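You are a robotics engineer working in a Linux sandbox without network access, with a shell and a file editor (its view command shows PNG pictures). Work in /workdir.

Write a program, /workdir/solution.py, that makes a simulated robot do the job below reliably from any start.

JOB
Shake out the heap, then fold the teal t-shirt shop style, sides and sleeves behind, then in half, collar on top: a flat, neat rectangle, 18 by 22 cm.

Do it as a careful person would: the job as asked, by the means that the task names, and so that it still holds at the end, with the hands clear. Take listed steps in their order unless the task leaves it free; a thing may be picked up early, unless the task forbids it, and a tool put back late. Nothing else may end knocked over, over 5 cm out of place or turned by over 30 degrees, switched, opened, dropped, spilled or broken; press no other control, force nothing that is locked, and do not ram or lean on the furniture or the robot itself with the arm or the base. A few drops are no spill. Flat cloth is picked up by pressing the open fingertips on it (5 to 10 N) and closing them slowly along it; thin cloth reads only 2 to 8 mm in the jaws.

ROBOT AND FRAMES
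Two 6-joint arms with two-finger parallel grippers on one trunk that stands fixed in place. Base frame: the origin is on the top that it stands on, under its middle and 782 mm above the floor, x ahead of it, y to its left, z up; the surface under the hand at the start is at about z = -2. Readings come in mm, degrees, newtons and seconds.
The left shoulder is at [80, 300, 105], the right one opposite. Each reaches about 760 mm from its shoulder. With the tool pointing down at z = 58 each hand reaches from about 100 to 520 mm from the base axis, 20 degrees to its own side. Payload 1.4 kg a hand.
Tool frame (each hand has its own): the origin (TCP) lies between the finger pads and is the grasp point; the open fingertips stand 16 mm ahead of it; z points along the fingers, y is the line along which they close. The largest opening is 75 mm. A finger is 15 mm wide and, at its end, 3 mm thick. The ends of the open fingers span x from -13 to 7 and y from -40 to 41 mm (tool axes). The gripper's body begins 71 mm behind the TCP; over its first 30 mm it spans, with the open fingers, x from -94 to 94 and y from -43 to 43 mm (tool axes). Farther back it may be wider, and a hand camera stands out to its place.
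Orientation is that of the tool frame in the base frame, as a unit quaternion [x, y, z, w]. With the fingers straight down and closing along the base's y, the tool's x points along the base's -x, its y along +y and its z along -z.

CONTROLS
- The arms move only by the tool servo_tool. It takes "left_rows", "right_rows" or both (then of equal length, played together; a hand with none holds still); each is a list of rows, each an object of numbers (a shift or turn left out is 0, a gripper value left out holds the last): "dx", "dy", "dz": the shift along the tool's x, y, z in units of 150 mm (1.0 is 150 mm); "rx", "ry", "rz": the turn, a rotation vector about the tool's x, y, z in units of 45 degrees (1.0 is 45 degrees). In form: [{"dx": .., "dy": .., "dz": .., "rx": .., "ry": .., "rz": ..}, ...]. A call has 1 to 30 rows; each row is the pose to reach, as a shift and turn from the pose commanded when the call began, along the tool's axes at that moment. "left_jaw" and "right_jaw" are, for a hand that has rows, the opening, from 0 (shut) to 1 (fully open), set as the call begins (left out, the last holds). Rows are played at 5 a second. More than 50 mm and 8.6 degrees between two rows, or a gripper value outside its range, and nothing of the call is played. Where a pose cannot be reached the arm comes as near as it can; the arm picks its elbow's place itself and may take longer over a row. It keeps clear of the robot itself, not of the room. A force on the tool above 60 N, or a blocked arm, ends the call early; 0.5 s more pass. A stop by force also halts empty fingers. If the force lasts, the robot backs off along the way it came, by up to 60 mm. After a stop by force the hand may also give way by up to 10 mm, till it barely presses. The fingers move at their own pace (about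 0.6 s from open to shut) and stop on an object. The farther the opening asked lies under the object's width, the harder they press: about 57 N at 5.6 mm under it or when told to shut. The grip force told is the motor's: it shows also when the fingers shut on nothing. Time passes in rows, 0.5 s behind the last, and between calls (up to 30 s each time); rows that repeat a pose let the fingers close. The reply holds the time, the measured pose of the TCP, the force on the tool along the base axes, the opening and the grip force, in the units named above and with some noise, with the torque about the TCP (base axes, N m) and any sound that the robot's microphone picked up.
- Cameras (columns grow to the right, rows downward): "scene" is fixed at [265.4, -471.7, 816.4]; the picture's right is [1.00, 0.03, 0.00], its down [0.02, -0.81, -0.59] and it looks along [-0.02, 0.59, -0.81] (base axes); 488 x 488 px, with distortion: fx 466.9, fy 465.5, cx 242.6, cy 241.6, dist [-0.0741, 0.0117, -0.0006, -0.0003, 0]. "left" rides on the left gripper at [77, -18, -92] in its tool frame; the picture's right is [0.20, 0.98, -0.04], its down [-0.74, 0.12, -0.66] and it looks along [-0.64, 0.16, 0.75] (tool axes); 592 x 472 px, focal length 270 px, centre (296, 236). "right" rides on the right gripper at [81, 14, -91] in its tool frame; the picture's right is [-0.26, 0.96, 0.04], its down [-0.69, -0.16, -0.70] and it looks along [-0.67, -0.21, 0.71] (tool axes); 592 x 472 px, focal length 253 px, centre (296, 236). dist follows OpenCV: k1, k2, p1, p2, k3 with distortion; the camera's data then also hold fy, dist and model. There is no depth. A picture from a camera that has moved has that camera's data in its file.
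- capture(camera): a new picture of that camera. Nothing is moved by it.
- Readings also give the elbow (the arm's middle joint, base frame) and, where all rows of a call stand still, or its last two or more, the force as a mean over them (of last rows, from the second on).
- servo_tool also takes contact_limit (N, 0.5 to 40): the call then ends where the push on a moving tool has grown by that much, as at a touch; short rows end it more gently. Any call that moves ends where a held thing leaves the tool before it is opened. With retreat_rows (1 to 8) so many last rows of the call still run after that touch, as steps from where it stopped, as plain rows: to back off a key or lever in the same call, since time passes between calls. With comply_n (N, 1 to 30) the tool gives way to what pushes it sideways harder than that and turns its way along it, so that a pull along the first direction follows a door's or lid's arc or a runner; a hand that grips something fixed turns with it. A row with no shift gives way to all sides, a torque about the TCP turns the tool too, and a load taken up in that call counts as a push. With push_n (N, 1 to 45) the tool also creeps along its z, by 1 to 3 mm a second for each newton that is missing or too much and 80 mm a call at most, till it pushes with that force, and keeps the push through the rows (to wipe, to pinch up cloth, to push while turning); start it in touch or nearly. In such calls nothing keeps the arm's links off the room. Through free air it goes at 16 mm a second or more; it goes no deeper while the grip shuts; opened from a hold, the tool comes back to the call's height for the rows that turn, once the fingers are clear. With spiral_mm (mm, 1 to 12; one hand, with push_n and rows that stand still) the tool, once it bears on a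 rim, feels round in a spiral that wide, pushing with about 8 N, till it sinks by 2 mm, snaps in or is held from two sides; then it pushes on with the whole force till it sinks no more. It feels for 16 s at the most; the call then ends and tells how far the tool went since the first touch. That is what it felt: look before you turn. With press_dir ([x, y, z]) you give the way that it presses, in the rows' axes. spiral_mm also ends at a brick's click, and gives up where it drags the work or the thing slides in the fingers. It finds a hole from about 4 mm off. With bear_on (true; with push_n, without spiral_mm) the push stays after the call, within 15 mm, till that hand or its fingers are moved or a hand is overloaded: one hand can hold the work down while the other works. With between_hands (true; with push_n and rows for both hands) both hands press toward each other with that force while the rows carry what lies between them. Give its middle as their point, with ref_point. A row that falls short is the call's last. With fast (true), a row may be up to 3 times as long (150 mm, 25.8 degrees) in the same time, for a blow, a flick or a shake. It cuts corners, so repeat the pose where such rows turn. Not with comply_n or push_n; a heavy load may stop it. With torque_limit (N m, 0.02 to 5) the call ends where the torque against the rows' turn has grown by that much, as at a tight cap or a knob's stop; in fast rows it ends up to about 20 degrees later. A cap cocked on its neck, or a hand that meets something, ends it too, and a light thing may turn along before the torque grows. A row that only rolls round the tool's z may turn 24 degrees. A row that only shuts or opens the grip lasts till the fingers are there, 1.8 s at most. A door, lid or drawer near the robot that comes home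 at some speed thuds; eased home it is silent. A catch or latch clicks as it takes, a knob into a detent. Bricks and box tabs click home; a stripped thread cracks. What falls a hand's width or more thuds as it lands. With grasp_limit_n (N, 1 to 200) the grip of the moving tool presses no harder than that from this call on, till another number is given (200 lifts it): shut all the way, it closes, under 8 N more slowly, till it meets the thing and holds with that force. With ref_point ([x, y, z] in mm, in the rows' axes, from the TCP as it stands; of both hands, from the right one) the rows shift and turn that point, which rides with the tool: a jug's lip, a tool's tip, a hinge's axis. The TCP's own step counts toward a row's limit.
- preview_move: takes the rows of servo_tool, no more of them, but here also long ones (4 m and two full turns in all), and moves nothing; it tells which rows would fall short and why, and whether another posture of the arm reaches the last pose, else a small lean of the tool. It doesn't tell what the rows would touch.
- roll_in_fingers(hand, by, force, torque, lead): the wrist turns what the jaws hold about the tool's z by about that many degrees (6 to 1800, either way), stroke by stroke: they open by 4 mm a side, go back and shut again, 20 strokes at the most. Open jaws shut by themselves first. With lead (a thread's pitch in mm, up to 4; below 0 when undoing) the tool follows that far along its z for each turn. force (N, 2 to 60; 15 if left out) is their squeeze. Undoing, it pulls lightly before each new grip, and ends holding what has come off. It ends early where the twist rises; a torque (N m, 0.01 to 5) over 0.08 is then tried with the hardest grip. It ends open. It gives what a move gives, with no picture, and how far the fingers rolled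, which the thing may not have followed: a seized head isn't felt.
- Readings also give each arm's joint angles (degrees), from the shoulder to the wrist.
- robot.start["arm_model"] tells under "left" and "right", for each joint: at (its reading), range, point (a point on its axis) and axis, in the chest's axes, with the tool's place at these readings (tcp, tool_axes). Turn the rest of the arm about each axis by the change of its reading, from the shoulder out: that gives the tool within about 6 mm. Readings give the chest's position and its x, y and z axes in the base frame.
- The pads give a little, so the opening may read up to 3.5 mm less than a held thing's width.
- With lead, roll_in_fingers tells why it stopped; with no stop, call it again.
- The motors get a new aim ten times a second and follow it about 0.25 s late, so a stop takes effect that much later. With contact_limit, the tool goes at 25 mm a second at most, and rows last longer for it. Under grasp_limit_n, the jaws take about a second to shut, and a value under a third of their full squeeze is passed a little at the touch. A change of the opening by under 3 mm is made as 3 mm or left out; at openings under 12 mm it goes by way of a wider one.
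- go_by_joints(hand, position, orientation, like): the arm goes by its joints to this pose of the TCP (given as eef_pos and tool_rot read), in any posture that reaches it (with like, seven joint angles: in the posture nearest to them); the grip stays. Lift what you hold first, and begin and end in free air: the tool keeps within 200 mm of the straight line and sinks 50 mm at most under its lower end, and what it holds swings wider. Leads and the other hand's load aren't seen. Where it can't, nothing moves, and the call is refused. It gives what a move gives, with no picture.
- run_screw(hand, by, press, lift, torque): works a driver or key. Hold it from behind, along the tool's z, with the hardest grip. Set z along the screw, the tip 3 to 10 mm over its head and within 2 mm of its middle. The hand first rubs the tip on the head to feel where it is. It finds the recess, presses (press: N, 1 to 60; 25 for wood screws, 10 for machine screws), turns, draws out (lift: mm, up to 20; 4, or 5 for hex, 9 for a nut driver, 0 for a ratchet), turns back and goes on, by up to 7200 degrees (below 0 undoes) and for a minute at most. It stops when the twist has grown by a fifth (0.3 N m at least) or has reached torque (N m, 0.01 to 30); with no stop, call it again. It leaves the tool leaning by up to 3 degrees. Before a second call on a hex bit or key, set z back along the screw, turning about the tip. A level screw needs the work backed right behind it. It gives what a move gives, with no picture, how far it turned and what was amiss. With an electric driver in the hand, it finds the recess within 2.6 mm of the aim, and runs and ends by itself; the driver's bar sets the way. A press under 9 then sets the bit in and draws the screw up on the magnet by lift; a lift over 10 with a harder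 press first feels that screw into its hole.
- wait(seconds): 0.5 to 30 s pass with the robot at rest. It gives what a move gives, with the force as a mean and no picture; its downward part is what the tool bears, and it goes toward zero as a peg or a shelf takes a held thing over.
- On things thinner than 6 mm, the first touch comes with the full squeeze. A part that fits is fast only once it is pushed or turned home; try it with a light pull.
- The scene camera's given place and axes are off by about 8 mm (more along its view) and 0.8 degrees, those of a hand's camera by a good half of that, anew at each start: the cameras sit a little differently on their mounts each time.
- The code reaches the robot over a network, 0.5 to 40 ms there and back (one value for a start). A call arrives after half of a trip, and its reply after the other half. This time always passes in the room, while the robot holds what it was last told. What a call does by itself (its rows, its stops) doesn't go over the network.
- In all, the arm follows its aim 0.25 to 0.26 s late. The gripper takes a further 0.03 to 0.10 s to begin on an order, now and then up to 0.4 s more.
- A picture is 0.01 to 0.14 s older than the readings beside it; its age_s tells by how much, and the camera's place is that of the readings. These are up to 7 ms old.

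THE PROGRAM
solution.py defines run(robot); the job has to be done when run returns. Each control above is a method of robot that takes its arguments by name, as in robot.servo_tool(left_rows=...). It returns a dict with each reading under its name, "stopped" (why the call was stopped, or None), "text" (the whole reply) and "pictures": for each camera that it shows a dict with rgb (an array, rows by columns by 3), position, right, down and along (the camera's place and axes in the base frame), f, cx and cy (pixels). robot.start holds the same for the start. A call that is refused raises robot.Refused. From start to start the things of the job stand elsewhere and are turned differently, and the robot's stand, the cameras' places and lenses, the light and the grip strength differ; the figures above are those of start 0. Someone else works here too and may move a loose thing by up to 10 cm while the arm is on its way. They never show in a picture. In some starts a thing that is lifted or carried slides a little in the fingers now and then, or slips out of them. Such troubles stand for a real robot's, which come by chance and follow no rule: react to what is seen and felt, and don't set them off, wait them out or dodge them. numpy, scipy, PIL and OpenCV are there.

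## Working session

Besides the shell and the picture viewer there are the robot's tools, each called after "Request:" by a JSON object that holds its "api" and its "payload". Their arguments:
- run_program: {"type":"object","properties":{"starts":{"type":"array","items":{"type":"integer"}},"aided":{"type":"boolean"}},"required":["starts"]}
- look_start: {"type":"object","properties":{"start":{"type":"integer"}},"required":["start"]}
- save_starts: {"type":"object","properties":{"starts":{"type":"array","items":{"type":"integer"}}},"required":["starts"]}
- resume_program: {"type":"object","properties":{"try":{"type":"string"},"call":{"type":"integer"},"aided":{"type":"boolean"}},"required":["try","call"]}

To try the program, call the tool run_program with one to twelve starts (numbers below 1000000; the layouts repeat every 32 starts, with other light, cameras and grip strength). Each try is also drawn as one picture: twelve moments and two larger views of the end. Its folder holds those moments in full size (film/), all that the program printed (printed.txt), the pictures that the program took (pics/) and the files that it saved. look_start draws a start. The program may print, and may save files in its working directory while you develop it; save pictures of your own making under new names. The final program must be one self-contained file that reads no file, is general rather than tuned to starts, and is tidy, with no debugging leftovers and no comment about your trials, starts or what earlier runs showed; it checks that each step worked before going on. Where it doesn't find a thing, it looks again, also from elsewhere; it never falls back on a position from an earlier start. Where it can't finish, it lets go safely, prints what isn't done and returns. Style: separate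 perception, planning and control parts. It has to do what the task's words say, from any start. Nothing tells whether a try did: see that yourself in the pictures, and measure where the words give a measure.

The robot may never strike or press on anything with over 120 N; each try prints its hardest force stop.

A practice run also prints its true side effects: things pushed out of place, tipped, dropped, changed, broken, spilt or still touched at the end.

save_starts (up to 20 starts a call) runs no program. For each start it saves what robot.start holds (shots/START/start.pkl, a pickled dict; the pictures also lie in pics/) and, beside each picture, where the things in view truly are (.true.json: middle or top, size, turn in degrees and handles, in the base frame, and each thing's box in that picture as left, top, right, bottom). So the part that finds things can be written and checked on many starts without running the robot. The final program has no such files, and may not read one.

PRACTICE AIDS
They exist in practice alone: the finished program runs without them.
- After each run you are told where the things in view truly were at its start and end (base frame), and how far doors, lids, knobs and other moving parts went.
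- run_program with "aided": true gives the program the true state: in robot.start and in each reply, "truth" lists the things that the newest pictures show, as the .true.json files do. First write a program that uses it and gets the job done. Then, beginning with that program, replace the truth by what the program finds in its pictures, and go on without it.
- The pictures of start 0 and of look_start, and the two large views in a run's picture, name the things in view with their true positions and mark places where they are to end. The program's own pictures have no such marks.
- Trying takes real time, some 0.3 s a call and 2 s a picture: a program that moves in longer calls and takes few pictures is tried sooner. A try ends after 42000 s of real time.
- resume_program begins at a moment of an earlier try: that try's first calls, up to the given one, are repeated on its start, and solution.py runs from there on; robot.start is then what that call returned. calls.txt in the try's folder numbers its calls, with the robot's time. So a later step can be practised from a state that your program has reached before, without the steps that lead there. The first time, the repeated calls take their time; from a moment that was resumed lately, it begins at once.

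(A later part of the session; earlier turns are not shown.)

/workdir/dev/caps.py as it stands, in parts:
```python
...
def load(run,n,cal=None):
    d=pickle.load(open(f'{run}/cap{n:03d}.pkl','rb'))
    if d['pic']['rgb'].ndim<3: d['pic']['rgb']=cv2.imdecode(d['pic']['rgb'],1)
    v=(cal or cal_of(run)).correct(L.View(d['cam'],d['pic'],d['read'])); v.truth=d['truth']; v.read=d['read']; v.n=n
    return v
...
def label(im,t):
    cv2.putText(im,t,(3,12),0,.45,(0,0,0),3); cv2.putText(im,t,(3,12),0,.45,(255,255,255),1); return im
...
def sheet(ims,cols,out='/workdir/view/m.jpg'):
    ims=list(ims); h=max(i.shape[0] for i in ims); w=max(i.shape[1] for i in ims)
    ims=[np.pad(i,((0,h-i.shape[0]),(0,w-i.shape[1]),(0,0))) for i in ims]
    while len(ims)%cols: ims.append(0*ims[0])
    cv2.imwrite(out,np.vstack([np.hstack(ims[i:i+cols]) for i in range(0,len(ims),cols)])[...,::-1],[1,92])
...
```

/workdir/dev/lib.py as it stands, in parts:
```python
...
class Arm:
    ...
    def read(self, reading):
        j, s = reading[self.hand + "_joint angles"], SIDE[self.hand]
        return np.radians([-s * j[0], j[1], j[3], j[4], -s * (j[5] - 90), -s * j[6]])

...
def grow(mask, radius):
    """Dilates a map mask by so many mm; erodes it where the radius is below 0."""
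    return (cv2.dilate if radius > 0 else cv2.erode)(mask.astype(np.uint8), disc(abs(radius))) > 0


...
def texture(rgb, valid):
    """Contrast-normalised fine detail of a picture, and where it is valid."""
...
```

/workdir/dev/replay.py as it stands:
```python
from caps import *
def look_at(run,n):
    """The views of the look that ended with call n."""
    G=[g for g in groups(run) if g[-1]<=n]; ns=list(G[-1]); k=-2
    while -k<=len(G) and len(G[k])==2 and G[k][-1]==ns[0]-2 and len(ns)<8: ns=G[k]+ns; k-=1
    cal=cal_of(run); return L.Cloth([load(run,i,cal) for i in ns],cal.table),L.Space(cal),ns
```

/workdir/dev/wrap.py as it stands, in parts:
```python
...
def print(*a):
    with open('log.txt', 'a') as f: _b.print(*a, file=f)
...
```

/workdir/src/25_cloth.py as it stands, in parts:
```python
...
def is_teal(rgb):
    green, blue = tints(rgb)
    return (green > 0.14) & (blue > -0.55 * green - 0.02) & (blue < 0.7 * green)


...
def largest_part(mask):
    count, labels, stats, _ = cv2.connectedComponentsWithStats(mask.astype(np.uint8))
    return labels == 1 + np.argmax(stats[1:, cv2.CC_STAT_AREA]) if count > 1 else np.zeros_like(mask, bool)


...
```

View /workdir/view/m.jpg

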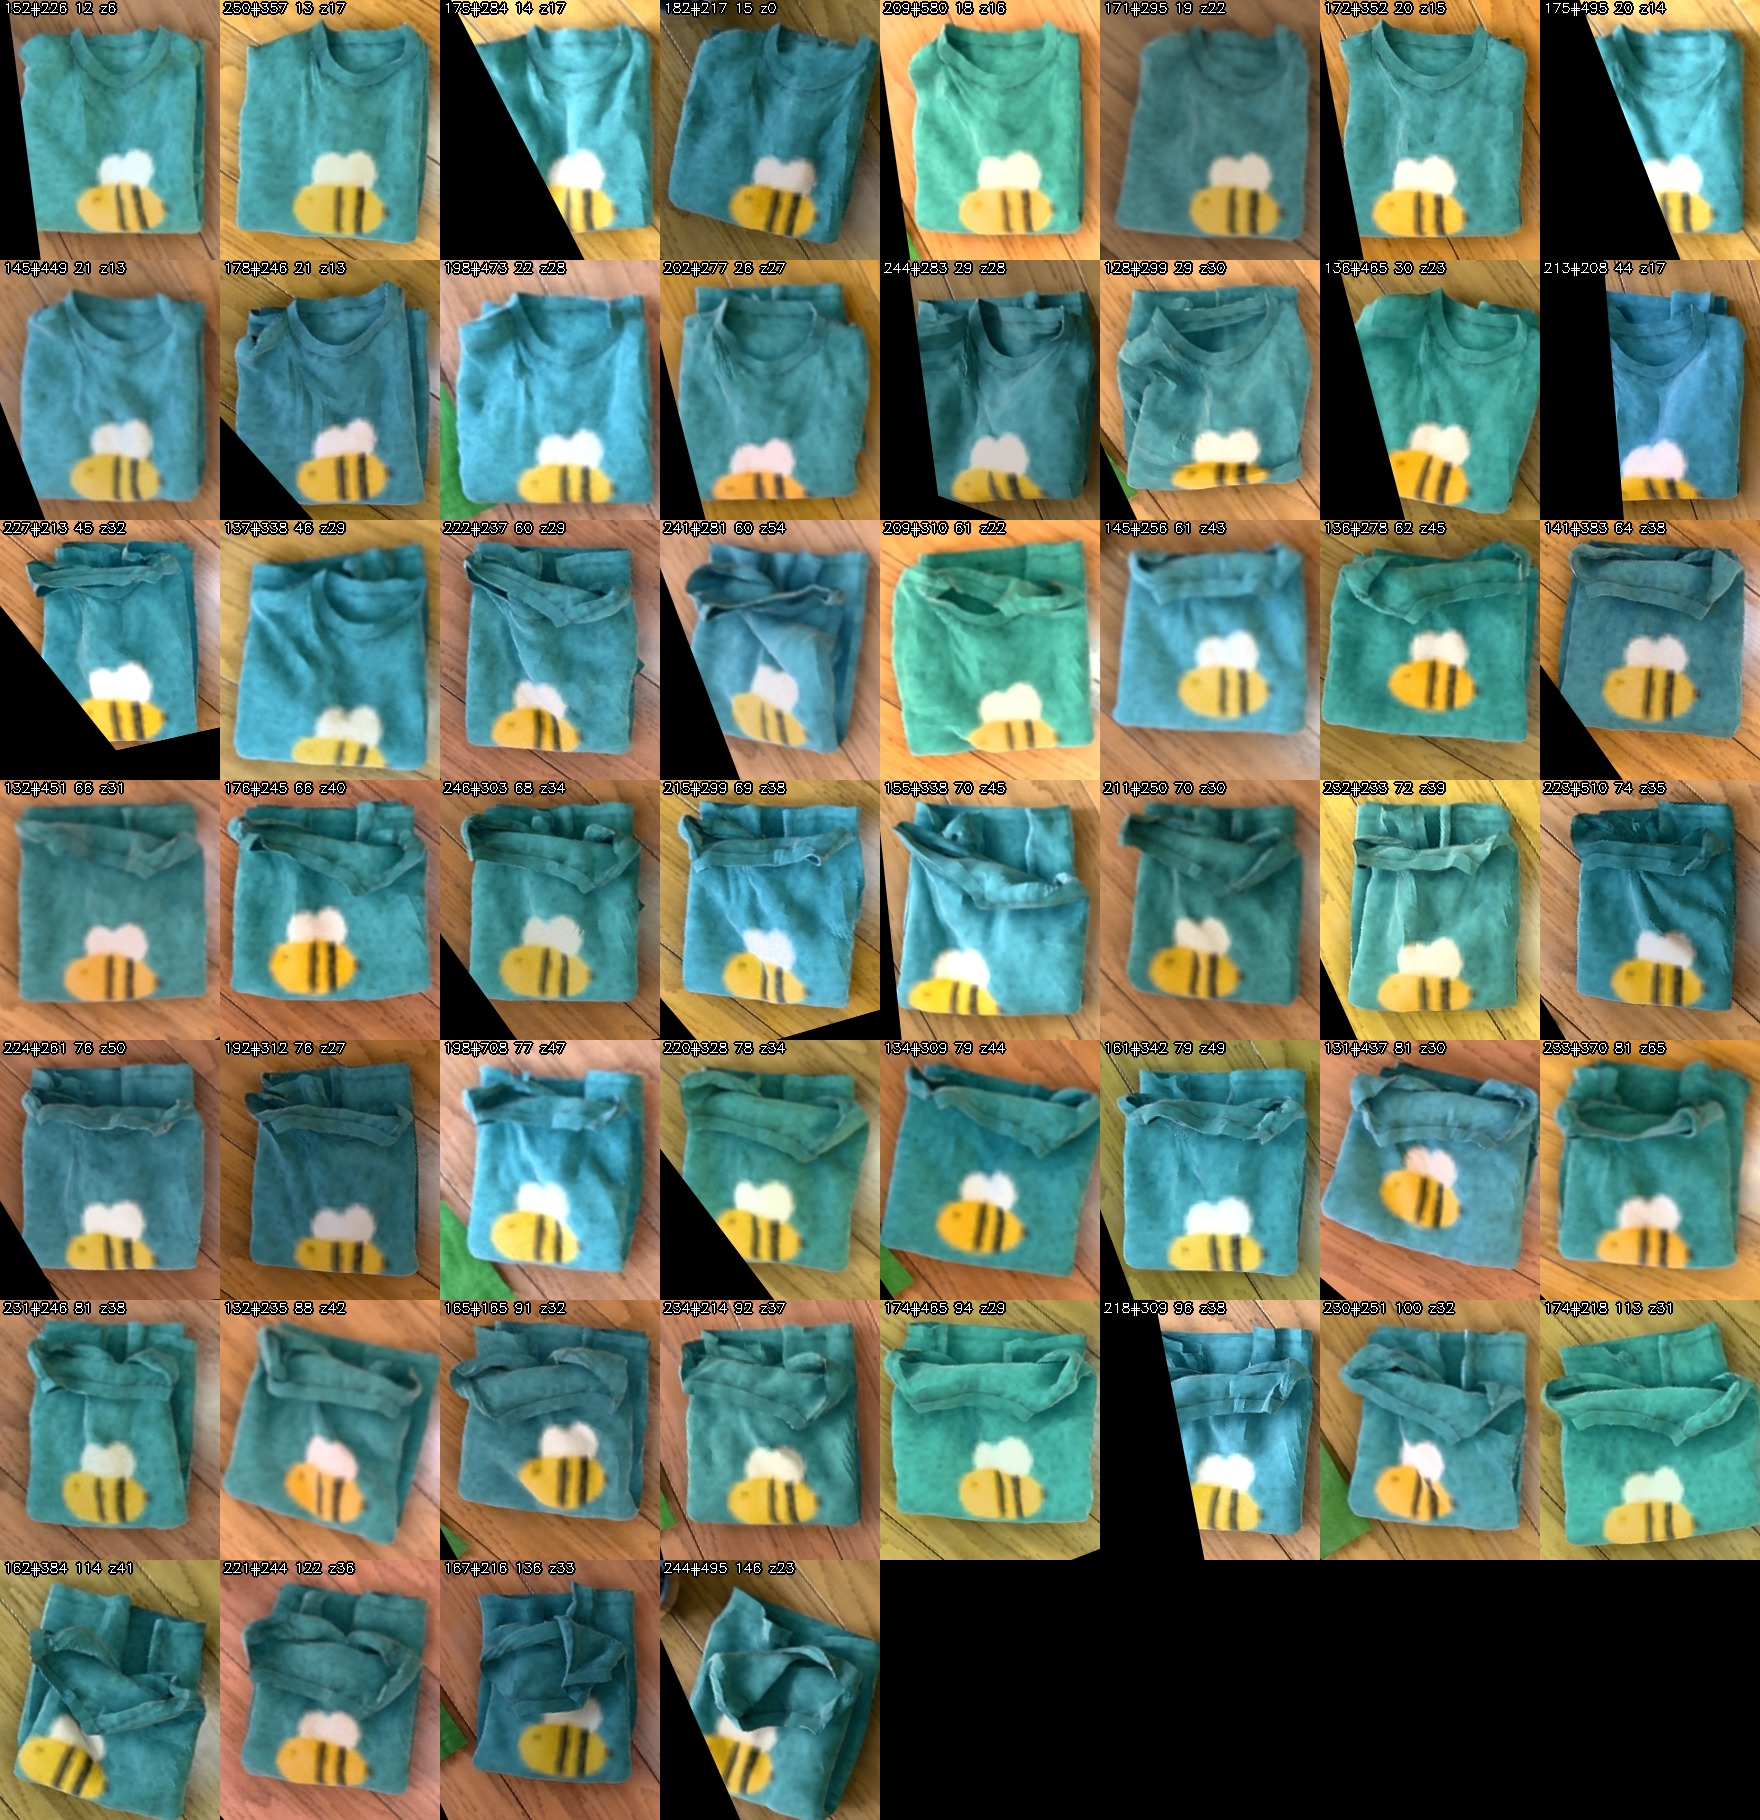

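```bash
cd /workdir && cat > dev/t.py <<'EOF'
from replay import *
R=pickle.load(open('/workdir/dev/collars.pkl','rb')); O=[]
for i,r in enumerate(R):
    if r['after']=='HAL':
        k=i
        while k+1<len(R) and R[k+1]['after']!='HAL': k+=1
        O.append((r['neck'][1],R[k]))
def best(r): return max(r['layers'],key=lambda a:(a[:150,:,3]>250).mean()+0.001*(a is r['layers'][2]))[:180,:,:3].copy()
sheet([label(best(r),'%s#%d %.0f>%.0f'%(r['run'][-3:],r['n'],a,r['neck'][1])) for a,r in sorted(O,key=lambda o:o[0])],8)
EOF
python3 dev/t.py
```

```text
(no output)
```

View /workdir/view/m.jpg

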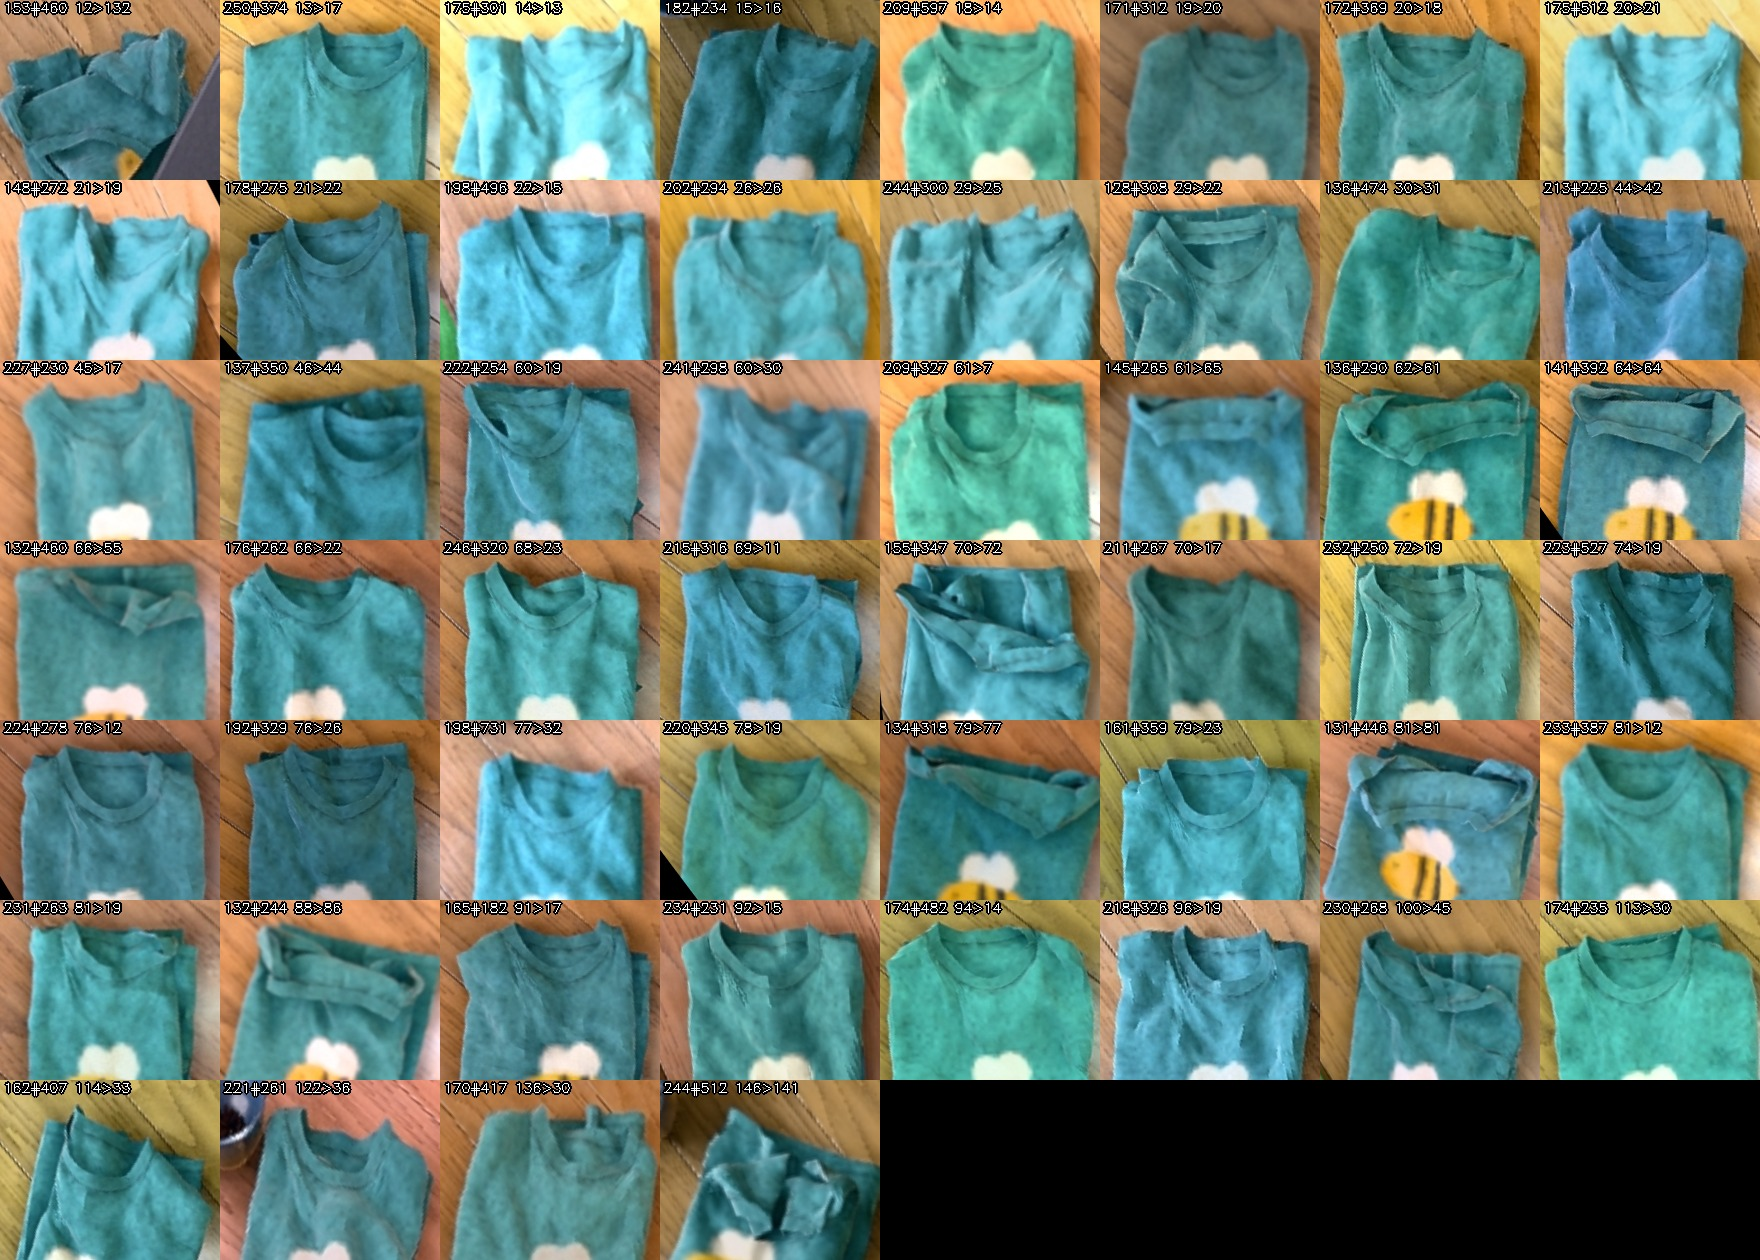

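```bash
cd /workdir && cat > dev/t.py <<'EOF'
from replay import *
from scipy import ndimage
R=pickle.load(open('/workdir/dev/collars.pkl','rb'))
def field(r,s=1.0,sm=3.0,eps=1e-5):
    acc=0;W=0
    for a in r['layers']:
        rgb=a[...,:3].astype(np.float32); ok=cv2.erode(((a[...,3]>250)&L.is_teal(rgb)).astype(np.uint8),np.ones((7,7)))
        g=np.log(rgb.mean(-1)+10); gv,gu=np.gradient(cv2.GaussianBlur(g,(0,0),s)); z=(gu+1j*gv)**2*ok
        yield ndimage.gaussian_filter(z,sm)/(ndimage.gaussian_filter(np.abs(z),sm)+eps),ok
def score(r,k=3,span=(20,160),**kw):
    F=list(field(r,**kw)); f=sum(a*b for a,b in F)/np.maximum(sum(b for a,b in F),1)
    A=np.radians(np.linspace(*span,30)); cu,cv_,rad=[x.ravel()[:,None] for x in np.meshgrid(np.arange(-40,41,4),np.arange(-10,41,4),np.arange(40,57,4))]
    v=f[np.round(20+cv_+rad*np.sin(A)).astype(int),np.round(110+cu+rad*np.cos(A)).astype(int)]
    s=(v*np.exp(-2j*A)).real.reshape(len(cu),k,-1).mean(2)
    return s.min(1).max()
neck=np.array([r['neck'][1] for r in R]); good=neck<43; bad=neck>54
for kw in (dict(),dict(k=5),dict(k=2),dict(k=6),dict(k=5,span=(10,170)),dict(k=5,span=(30,150)),dict(k=5,s=1.5),dict(k=5,sm=5),dict(k=5,sm=2),dict(k=5,eps=1e-4),dict(k=5,eps=1e-6)):
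    s=np.array([score(r,**kw) for r in R]); print(kw,(np.sort(s[good])[:9]*100).round(),(np.sort(s[bad])[-9:]*100).round(),np.median(s[good]).round(2),np.median(s[bad]).round(2))
EOF
python3 dev/t.py
```

```text
{} [ 8. 21. 22. 22. 23. 24. 24. 26. 26.] [41. 42. 43. 43. 45. 46. 46. 48. 54.] 0.45 0.31
{'k': 5} [ 0.  7. 11. 12. 12. 14. 15. 16. 16.] [34. 36. 36. 37. 38. 41. 41. 42. 44.] 0.38 0.21
{'k': 2} [10. 21. 25. 27. 33. 34. 34. 36. 37.] [47. 47. 51. 51. 52. 52. 53. 55. 55.] 0.52 0.39
{'k': 6} [-1.  0.  2.  8. 11. 12. 14. 15. 15.] [30. 33. 36. 36. 38. 39. 40. 41. 43.] 0.35 0.2
{'k': 5, 'span': (10, 170)} [ 4. 12. 13. 13. 15. 15. 15. 17. 17.] [29. 29. 32. 32. 33. 33. 35. 36. 37.] 0.39 0.15
{'k': 5, 'span': (30, 150)} [ 0.  5.  5.  8. 10. 10. 14. 15. 16.] [39. 41. 41. 41. 43. 44. 46. 48. 56.] 0.35 0.31
{'k': 5, 's': 1.5} [-1.  0.  0.  1.  7. 10. 12. 12. 13.] [36. 36. 37. 37. 40. 42. 43. 45. 46.] 0.37 0.24
{'k': 5, 'sm': 5} [ 0.  4.  5.  6.  9. 11. 12. 17. 19.] [29. 30. 30. 34. 36. 37. 38. 40. 43.] 0.35 0.19
{'k': 5, 'sm': 2} [ 5.  9. 10. 16. 17. 17. 18. 18. 19.] [34. 35. 35. 37. 40. 41. 42. 44. 45.] 0.39 0.24
{'k': 5, 'eps': 0.0001} [ 0.  7.  9. 10. 11. 13. 14. 15. 16.] [32. 33. 33. 34. 36. 37. 38. 42. 42.] 0.34 0.21
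{'k': 5, 'eps': 1e-06} [ 0.  7. 11. 12. 12. 15. 15. 16. 16.] [34. 36. 36. 37. 38. 41. 42. 43. 44.] 0.39 0.21
```

```bash
cd /workdir && cat > dev/t.py <<'EOF'
from replay import *
from scipy import ndimage
R=pickle.load(open('/workdir/dev/collars.pkl','rb'))
for r in R:
    A=[cv2.resize(a,None,fx=.5,fy=.5,interpolation=cv2.INTER_NEAREST) for a in r['layers']]; r['A']=A
    seen=[a[...,3]>250 for a in A]; teal=sum(L.is_teal(a[...,:3])&s for a,s in zip(A,seen))>0.6*sum(seen); teal=L.largest_part(teal)
    hull=cv2.fillConvexPoly(np.zeros(teal.shape,np.uint8),cv2.convexHull(np.argwhere(teal)[:,::-1].astype(np.int32)),1)>0
    pr=L.largest_part(L.grow(L.grow(hull,-20)&~teal,-4)); v,u=np.nonzero(pr)
    r['top']=(v.min()*2-24,u.mean()*2-110) if len(v) else (150,0); r['teal']=teal
d=np.array([r['top'][0]-r['neck'][1] for r in R]); print(np.sort(d).round().astype(int))
good=d>108; bad=d<92
def score(r,lo=10,hi=55,w=35,s=0.7,mode=0):
    out=[]
    v0,u0=(r['top'][0]+20)//2,int(r['top'][1]+110)//2; box=np.s_[v0-hi//2:v0-lo//2,u0-w//2:u0+w//2+1]
    for a in r['A']:
        if (a[...,3]>250)[box].mean()<0.99: continue
        g=np.log(a[...,:3].astype(np.float32).mean(-1)+10); g=cv2.GaussianBlur(g,(0,0),s)
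        gv,gu=np.gradient(g)
        if mode==0: out.append(np.median(np.abs(gv[box]).max(0)))
        if mode==1: out.append(np.median(np.gradient(gv,axis=0)[box].max(0)))
        if mode==2: out.append(np.median(np.gradient(gv,axis=0)[box].max(0))/np.median(np.abs(np.gradient(gv,axis=0)[box]))/100)
        if mode==3: out.append(np.sqrt((gv[box]**2).mean()/(gu[box]**2).mean())/10)
        if mode==4: out.append(np.sqrt((np.gradient(gv,axis=0)[box]**2).mean()/(np.gradient(gu,axis=1)[box]**2).mean())/10)
    return np.mean(out)
print(good.sum(),bad.sum())
for kw in [dict(mode=m,hi=h,w=w) for m in range(5) for h,w in ((55,35),(70,55),(90,55),(110,65))]:
    s=np.array([score(r,**kw) for r in R])*1000; print(*kw.values(),np.sort(s[good])[-8:].round(),np.sort(s[bad])[:10].round(),np.median(s[good]).round(),np.median(s[bad]).round())
EOF
python3 dev/t.py 2>&1 | grep -v Warn
```

```text
  return _methods._mean(a, axis=axis, dtype=dtype,
  ret = ret.dtype.type(ret / rcount)
  if (a[...,3]>250)[box].mean()<0.99: continue
[-18 -16 -11  -9  -4   0   5   7   9  16  22  22  24  25  26  28  28  29  31  31  32  32  33  34  35  35  38  40  41  44  48  48  49  53  54  57  60  61  61  62  62  63  64  78  80  81  83  84  95
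  96  98 100 100 102 102 103 104 105 105 107 107 108 108 108 109 110 110 110 110 111 111 111 111 112 112 112 112 112 112 113 113 113 113 114 114 114 114 114 115 115 115 115 115 115 115 115 116 116
 116 116 117 117 117 118 118 118 118 118 118 118 119 119 119 119 119 119 119 120 120 120 120 121 121 121 122 123 123 123 123 123 124 124 124 124 125 128 128 129 130 130 130 130 131 134 134 135 138]
86 48
0 55 35 [66. 69. 71. 73. 74. 77. 89. 95.] [39. 46. 52. 52. 58. 60. 61. 63. 63. 65.] 42.0 95.0
0 70 55 [ 81.  84.  84.  86.  90.  90.  91. 100.] [65. 77. 78. 79. 83. 85. 86. 90. 95. 95.] 56.0 135.0
0 90 55 [107. 107. 108. 108. 115. 118. 134. 157.] [ 97. 104. 106. 111. 117. 125. 126. 128. 133. 145.] 74.0 nan
Traceback (most recent call last):
  File "/workdir/dev/t.py", line 27, in <module>
    s=np.array([score(r,**kw) for r in R])*1000; print(*kw.values(),np.sort(s[good])[-8:].round(),np.sort(s[bad])[:10].round(),np.median(s[good]).round(),np.median(s[bad]).round())
                ~~~~~^^^^^^^^
  File "/workdir/dev/t.py", line 19, in score
    if mode==0: out.append(np.median(np.abs(gv[box]).max(0)))
                                     ~~~~~~~~~~~~~~~~~~~^^^
ValueError: zero-size array to reduction operation maximum which has no identity
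```

```bash
cd /workdir && sed -i 's/v0-hi\/\/2:/max(v0-hi\/\/2,22):/; s/for m in range(5)/for m in range(1,5)/' dev/t.py && python3 dev/t.py 2>/dev/null | tail -n +5
```

```text
1 55 35 [29. 29. 30. 31. 31. 37. 42. 46.] [17. 18. 20. 20. 22. 24. 26. 27. 27. 28.] 19.0 54.0
1 70 55 [42. 42. 43. 43. 49. 50. 52. 58.] [33. 37. 40. 43. 46. 48. 48. 51. 52. 55.] 29.0 73.0
1 90 55 [63. 64. 64. 65. 65. 65. 67. 80.] [43. 51. 52. 57. 59. 62. 64. 64. 69. 74.] 41.0 nan
1 110 65 [71. 72. 72. 73. 76. 78. 91. 96.] [45. 48. 72. 75. 80. 82. 83. 84. 84. 85.] 47.0 nan
2 55 35 [36. 38. 39. 40. 40. 45. 46. 49.] [26. 28. 28. 30. 31. 32. 34. 35. 35. 36.] 29.0 45.0
2 70 55 [49. 50. 50. 50. 51. 51. 52. 53.] [38. 46. 47. 47. 48. 49. 49. 49. 50. 51.] 40.0 60.0
2 90 55 [61. 63. 63. 64. 65. 70. 72. 85.] [46. 51. 52. 52. 52. 54. 55. 55. 57. 58.] 52.0 nan
2 110 65 [65. 66. 66. 66. 73. 74. 85. 85.] [49. 49. 50. 50. 55. 55. 55. 56. 56. 57.] 54.0 nan
3 55 35 [ 87.  89.  90.  98.  99. 103. 103. 105.] [51. 53. 56. 59. 62. 64. 65. 67. 69. 75.] 64.0 108.0
3 70 55 [ 90.  91.  92.  93.  93.  98. 102. 110.] [58. 60. 69. 70. 70. 83. 83. 84. 84. 92.] 68.0 123.0
3 90 55 [ 99. 104. 105. 110. 111. 112. 114. 118.] [ 64.  68.  73.  76.  84.  89.  95.  98. 100. 101.] 77.0 nan
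3 110 65 [ 97.  98. 100. 101. 102. 104. 108. 114.] [ 69.  73.  78.  80.  91.  94.  94.  98.  98. 105.] 76.0 nan
4 55 35 [ 91.  94.  95.  95.  98. 103. 107. 127.] [38. 42. 47. 48. 49. 57. 58. 59. 67. 72.] 64.0 114.0
4 70 55 [ 93.  94.  96.  97.  97.  98. 113. 123.] [48. 54. 65. 66. 66. 77. 78. 83. 83. 90.] 67.0 123.0
4 90 55 [103. 103. 104. 113. 116. 117. 122. 131.] [ 62.  63.  66.  72.  80.  83.  93.  94.  95. 101.] 80.0 nan
4 110 65 [ 96.  99. 100. 103. 107. 107. 107. 131.] [ 64.  67.  68.  76.  88.  90.  90.  92.  96. 105.] 73.0 nan
```

```bash
cd /workdir && python3 - <<'EOF'
s=open('dev/t.py').read(); s=s[:s.index('def score')].replace("; print(np.sort(d).round().astype(int))","")
open('dev/colbase.py','w').write(s)
open('dev/t.py','w').write('''from colbase import *
def maps(r):
    v0,u0=(r['top'][0]+20)//2,int(r['top'][1]+110)//2; acc=0;W=0
    for a in r['A']:
        rgb=a[...,:3].astype(np.float32); t,ok=L.texture(rgb,(a[...,3]>250)&L.is_teal(rgb))
        gv,gu=np.gradient(t); ok=L.grow(ok>0,-2); acc=acc+(gv**2-gu**2)*ok; W=W+ok
    m=np.pad(acc/np.maximum(W,1),80); return m[80+v0-80:80+v0+5,80+u0-50:80+u0+50]
M=np.array([ndimage.gaussian_filter(maps(r),2) for r in R]); a,b=M[good].mean(0),M[bad].mean(0); sd=np.sqrt(M[good].var(0)+M[bad].var(0))+.005
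col=lambda x:cv2.resize(cv2.applyColorMap(np.clip(128+x,0,255).astype(np.uint8),cv2.COLORMAP_JET)[...,::-1],None,fx=4,fy=4)
sheet([col(a*700),col(b*700),col((b-a)/sd*100)],3)
for lo,hi,w0,w1 in ((0,130,0,80),(10,110,0,70),(10,100,0,60),(30,100,0,70),(10,100,30,70),(20,120,30,70),(10,70,0,60)):
    u=np.abs(np.arange(-50,50)*2); s=M[:,80-hi//2:80-lo//2][:,:,(u>=w0)&(u<=w1)].mean((1,2))*1000
    print(lo,hi,w0,w1,np.sort(s[good])[-8:].round(),np.sort(s[bad])[:10].round(),np.median(s[good]).round(),np.median(s[bad]).round())
''')
EOF
python3 dev/t.py
```

```text
0 130 0 80 [-28. -28. -16. -15. -12.  -4.   6.  17.] [-61. -53. -50. -39. -35. -27. -23. -23. -14. -12.] -63.0 16.0
10 110 0 70 [-26. -26. -22. -20. -18. -10.   5.  12.] [-63. -60. -48. -44. -40. -38. -33. -30. -23.  -9.] -66.0 34.0
10 100 0 60 [-25. -24. -22. -18. -16.  -7.  -7.  18.] [-68. -63. -60. -57. -49. -49. -41. -21. -17.  -9.] -66.0 39.0
30 100 0 70 [-13. -11. -10.  -5.  -0.   6.  14.  28.] [-62. -43. -41. -37. -32. -24. -19. -14. -13. -12.] -58.0 54.0
10 100 30 70 [-42. -39. -36. -28. -26.  10.  27.  36.] [-117. -103.  -62.  -58.  -57.  -44.  -36.  -22.  -17.  -13.] -109.0 17.0
20 120 30 70 [-27. -26. -20. -13.  17.  39.  44.  59.] [-98. -91. -65. -63. -42. -26. -20. -12.  -8.  -4.] -99.0 23.0
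10 70 0 60 [-51. -47. -47. -47. -32. -25. -19. -11.] [-128. -100.  -75.  -74.  -74.  -67.  -57.  -55.  -50.  -45.] -81.0 1.0
```

View /workdir/view/m.jpg

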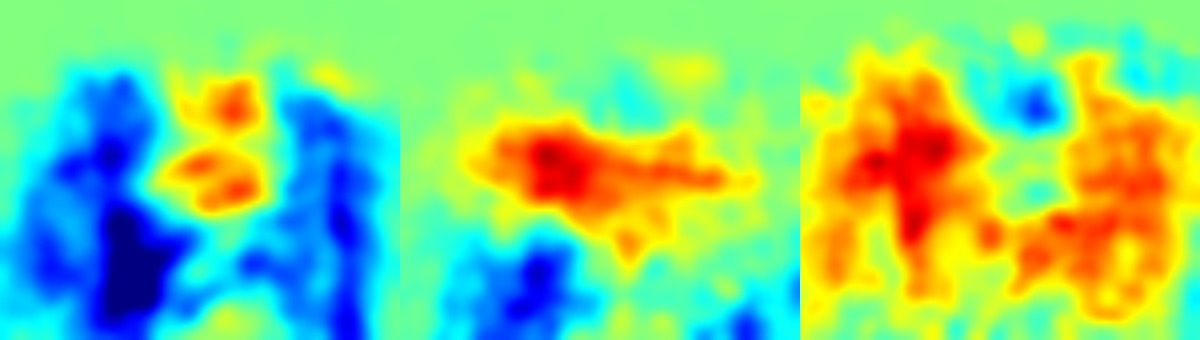

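```bash
cd /workdir && cat > dev/t.py <<'EOF'
from colbase import *
import itertools
def prof(r,lo,hi,w,kind,su):
    out=[]; box=np.s_[(20+lo)//2:(20+hi)//2,55-w//2:55+w//2+1]
    for a in r['A']:
        if (a[...,3]>250)[box].mean()<0.99: continue
        rgb=a[...,:3].astype(np.float32); ok=L.grow((a[...,3]>250)&L.is_teal(rgb),-6)
        g=np.log(rgb.mean(-1)+10)
        if kind==2: g=L.texture(rgb,(a[...,3]>250)&L.is_teal(rgb))[0]
        else: g=cv2.GaussianBlur(g,(0,0),0.7)
        gv,gu=np.gradient(g); e=ndimage.gaussian_filter((gv**2-gu**2)*ok,(1.5,su))[box].max(0)
        out.append(np.sqrt(np.maximum(e,0))/(np.median(np.abs(gv[box][ok[box]]))*10 if kind==1 else 1 if kind==2 else .1))
    return np.mean(out,0)
res=[]
for (lo,hi),w,kind,su in itertools.product(((20,150),(35,150)),(60,70),(0,1,2),(2,4)):
    P=np.array([prof(r,lo,hi,w,kind,su) for r in R])
    for pc in (15,30,45):
        s=np.percentile(P,pc,axis=1)*100; auc=(s[good][:,None]<s[bad]).mean()
        res.append((auc,lo,hi,w,kind,su,pc,np.sort(s[good])[-7:].round(),np.sort(s[bad])[:9].round(),np.median(s[good]).round(),np.median(s[bad]).round(),s))
res.sort(key=lambda a:-a[0])
for a in res[:8]: print('%.3f'%a[0],*a[1:-1])
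for k in range(3): print('%.3f'%[a for a in res if a[4]==k][0][0],*[a for a in res if a[4]==k][0][1:-1])
s=res[0][-1]; I=[i for i in np.argsort(-s) if not bad[i]][:16]+[i for i in np.argsort(s) if bad[i]][:16]
def best(r): return max(r['layers'],key=lambda a:(a[:150,:,3]>250).mean()+0.001*(a is r['layers'][2]))[:180,:,:3].copy()
sheet([label(best(R[i]),'%s#%d %.0f'%(R[i]['run'][-3:],R[i]['n'],s[i])) for i in I],8)
EOF
python3 dev/t.py
```

```text
numpy/_core/fromnumeric.py:3860: RuntimeWarning: Mean of empty slice.
  return _methods._mean(a, axis=axis, dtype=dtype,
numpy/_core/_methods.py:144: RuntimeWarning: invalid value encountered in scalar divide
  ret = ret.dtype.type(ret / rcount)
Traceback (most recent call last):
  File "/workdir/dev/t.py", line 16, in <module>
    P=np.array([prof(r,lo,hi,w,kind,su) for r in R])
ValueError: setting an array element with a sequence. The requested array has an inhomogeneous shape after 1 dimensions. The detected shape was (147,) + inhomogeneous part.
```

View /workdir/view/m.jpg

```text
The path /workdir/view/m.jpg does not exist. Please provide a valid path.
```

```bash
cd /workdir && sed -i 's/mean()<0.99/mean()<0.9/' dev/t.py && python3 dev/t.py
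```

```text
0.986 20 150 60 2 4 30 [38. 39. 39. 44. 44. 46. 49.] [30. 34. 40. 41. 41. 41. 42. 47. 49.] 23.0 57.0
0.985 35 150 60 2 4 30 [34. 35. 35. 35. 43. 44. 44.] [30. 33. 34. 34. 38. 40. 40. 40. 40.] 22.0 52.0
0.985 35 150 70 2 4 15 [24. 25. 26. 26. 26. 27. 34.] [16. 22. 24. 25. 26. 29. 31. 31. 32.] 10.0 41.0
0.984 35 150 60 2 2 30 [40. 40. 40. 42. 46. 47. 49.] [36. 38. 40. 40. 41. 42. 42. 42. 42.] 30.0 55.0
0.984 20 150 60 2 2 30 [42. 44. 47. 47. 47. 49. 54.] [36. 40. 42. 43. 46. 46. 46. 52. 53.] 31.0 62.0
0.983 35 150 60 2 2 15 [31. 32. 32. 32. 37. 41. 43.] [24. 30. 32. 33. 33. 37. 38. 38. 38.] 20.0 50.0
0.982 20 150 60 2 2 15 [33. 35. 35. 41. 43. 43. 48.] [24. 31. 33. 36. 37. 41. 41. 42. 44.] 20.0 56.0
0.982 35 150 70 2 2 15 [30. 31. 31. 34. 34. 38. 38.] [24. 27. 29. 29. 34. 35. 35. 36. 37.] 19.0 44.0
0.979 20 150 60 0 4 30 [ 48.  51.  51.  52.  59. 107. 122.] [39. 40. 47. 49. 58. 58. 70. 72. 81.] 21.0 108.0
0.971 20 150 60 1 4 30 [25. 26. 26. 33. 34. 35. 46.] [17. 20. 20. 24. 25. 26. 27. 28. 29.] 13.0 42.0
0.986 20 150 60 2 4 30 [38. 39. 39. 44. 44. 46. 49.] [30. 34. 40. 41. 41. 41. 42. 47. 49.] 23.0 57.0
```

View /workdir/view/m.jpg

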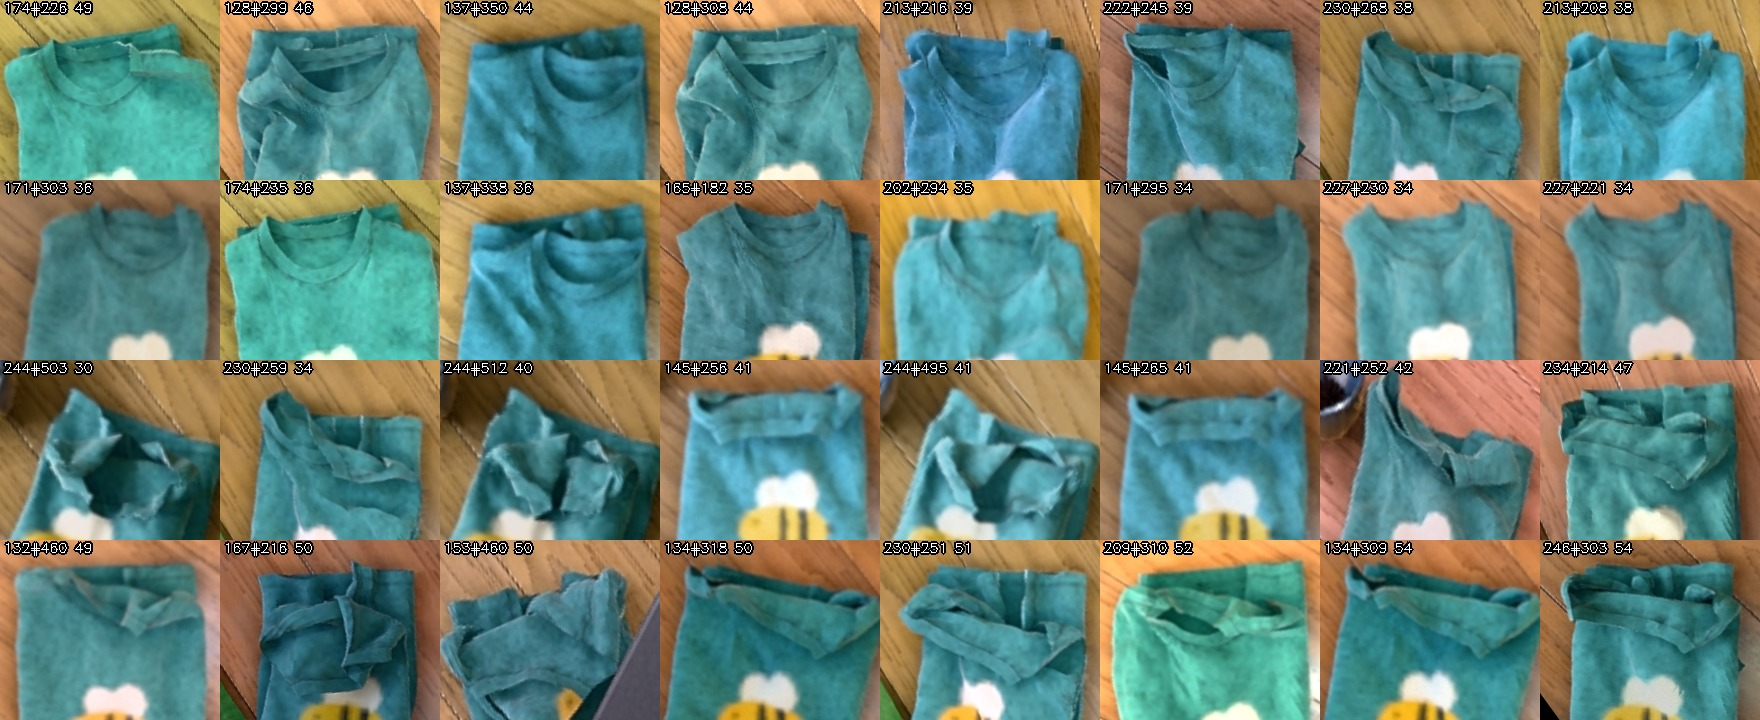

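```bash
cd /workdir && cat > dev/t.py <<'EOF'
from colbase import *
import itertools
for r in R:
    r['G']=[]
    for a in r['A']:
        rgb=a[...,:3].astype(np.float32); ok=L.grow((a[...,3]>250)&L.is_teal(rgb),-6)
        gv,gu=np.gradient(cv2.GaussianBlur(np.log(rgb.mean(-1)+10),(0,0),0.7)); r['G'].append((gv*ok,gu*ok,a[...,3]>250))
def prof(r,lo,hi,w,k,su):
    box=np.s_[(20+lo)//2:(20+hi)//2,55-w//2:55+w//2+1]
    return np.array([np.sqrt(np.maximum(ndimage.gaussian_filter(gv**2-k*gu**2,(1.5,su))[box].max(0),0))*1000 for gv,gu,s in r['G']])
res=[]; K=[i for i,r in enumerate(R) if (r['run'][-3:],r['n']) in (('244',503),('244',512),('230',259),('230',268),('221',252))]
for (lo,hi),w,k,su in itertools.product(((20,150),(35,150),(45,150)),(50,60),(0.5,1),(2,4)):
    P=[prof(r,lo,hi,w,k,su) for r in R]
    for pc,agg in itertools.product((15,30,50),(np.mean,np.median,np.max)):
        s=np.array([np.percentile(agg(p,axis=0),pc) for p in P]); auc=(s[good][:,None]<s[bad]).mean()
        res.append((auc,lo,w,k,su,pc,agg.__name__,np.sort(s[good])[-7:].round(),np.sort(s[bad])[:7].round(),np.median(s[good]).round(),np.median(s[bad]).round(),s[K].round(),s))
res.sort(key=lambda a:-a[0]); print([(R[i]['run'][-3:],R[i]['n']) for i in K])
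for a in res[:10]: print('%.3f'%a[0],*a[1:-1])
s=res[0][-1]; I=[i for i in np.argsort(-s) if not bad[i]][:16]+[i for i in np.argsort(s) if bad[i]][:8]
def best(r): return max(r['layers'],key=lambda a:(a[:150,:,3]>250).mean()+0.001*(a is r['layers'][2]))[:180,:,:3].copy()
sheet([label(best(R[i]),'%s#%d %.0f'%(R[i]['run'][-3:],R[i]['n'],s[i])) for i in I],8)
EOF
python3 dev/t.py
```

```text
[('221', 252), ('230', 259), ('230', 268), ('244', 503), ('244', 512)]
0.989 20 60 1 4 50 max [ 81.  81.  85.  97. 107. 133. 137.] [ 70.  87.  94.  98. 101. 102. 110.] 46.0 147.0 [ 94. 117.  87. 116. 124.]
0.987 20 60 1 2 50 max [ 81.  83.  97. 102. 106. 143. 153.] [ 74.  88.  90.  91. 102. 106. 109.] 52.0 153.0 [ 90.  91. 100. 129. 133.]
0.987 20 50 1 2 50 max [ 84.  86.  86.  99. 120. 137. 153.] [ 74.  88.  90.  91. 100. 102. 109.] 54.0 153.0 [ 90.  91. 104. 129. 146.]
0.987 20 50 1 4 50 max [ 82.  85.  87.  95. 123. 133. 137.] [ 70.  86.  87.  94.  98. 102. 108.] 47.0 147.0 [ 94. 117.  96. 116. 131.]
0.986 20 50 1 4 30 max [ 60.  65.  66.  77.  81. 100. 122.] [49. 54. 56. 70. 76. 79. 80.] 34.0 129.0 [ 56.  49.  38.  92. 107.]
0.986 20 50 1 2 30 max [ 65.  66.  69.  84.  90. 100. 135.] [59. 61. 63. 66. 81. 89. 92.] 41.0 135.0 [ 61.  63.  48.  99. 124.]
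0.985 20 60 0.5 2 30 max [ 70.  72.  82.  83.  94. 131. 137.] [ 68.  69.  70.  83.  90.  99. 100.] 51.0 138.0 [ 83.  70.  60. 113. 135.]
0.985 20 60 0.5 2 50 max [ 95. 101. 105. 113. 115. 156. 156.] [ 82.  97.  99. 113. 114. 117. 122.] 61.0 161.0 [ 99. 114. 113. 151. 148.]
0.985 20 60 1 2 30 max [ 63.  63.  67.  74.  85. 107. 129.] [56. 59. 59. 61. 80. 93. 93.] 38.0 129.0 [ 56.  61.  49.  95. 121.]
0.984 20 50 0.5 2 30 max [ 76.  76.  77.  90.  98. 123. 141.] [ 68.  68.  74.  83.  91. 100. 102.] 53.0 142.0 [ 83.  68.  57. 121. 137.]
```

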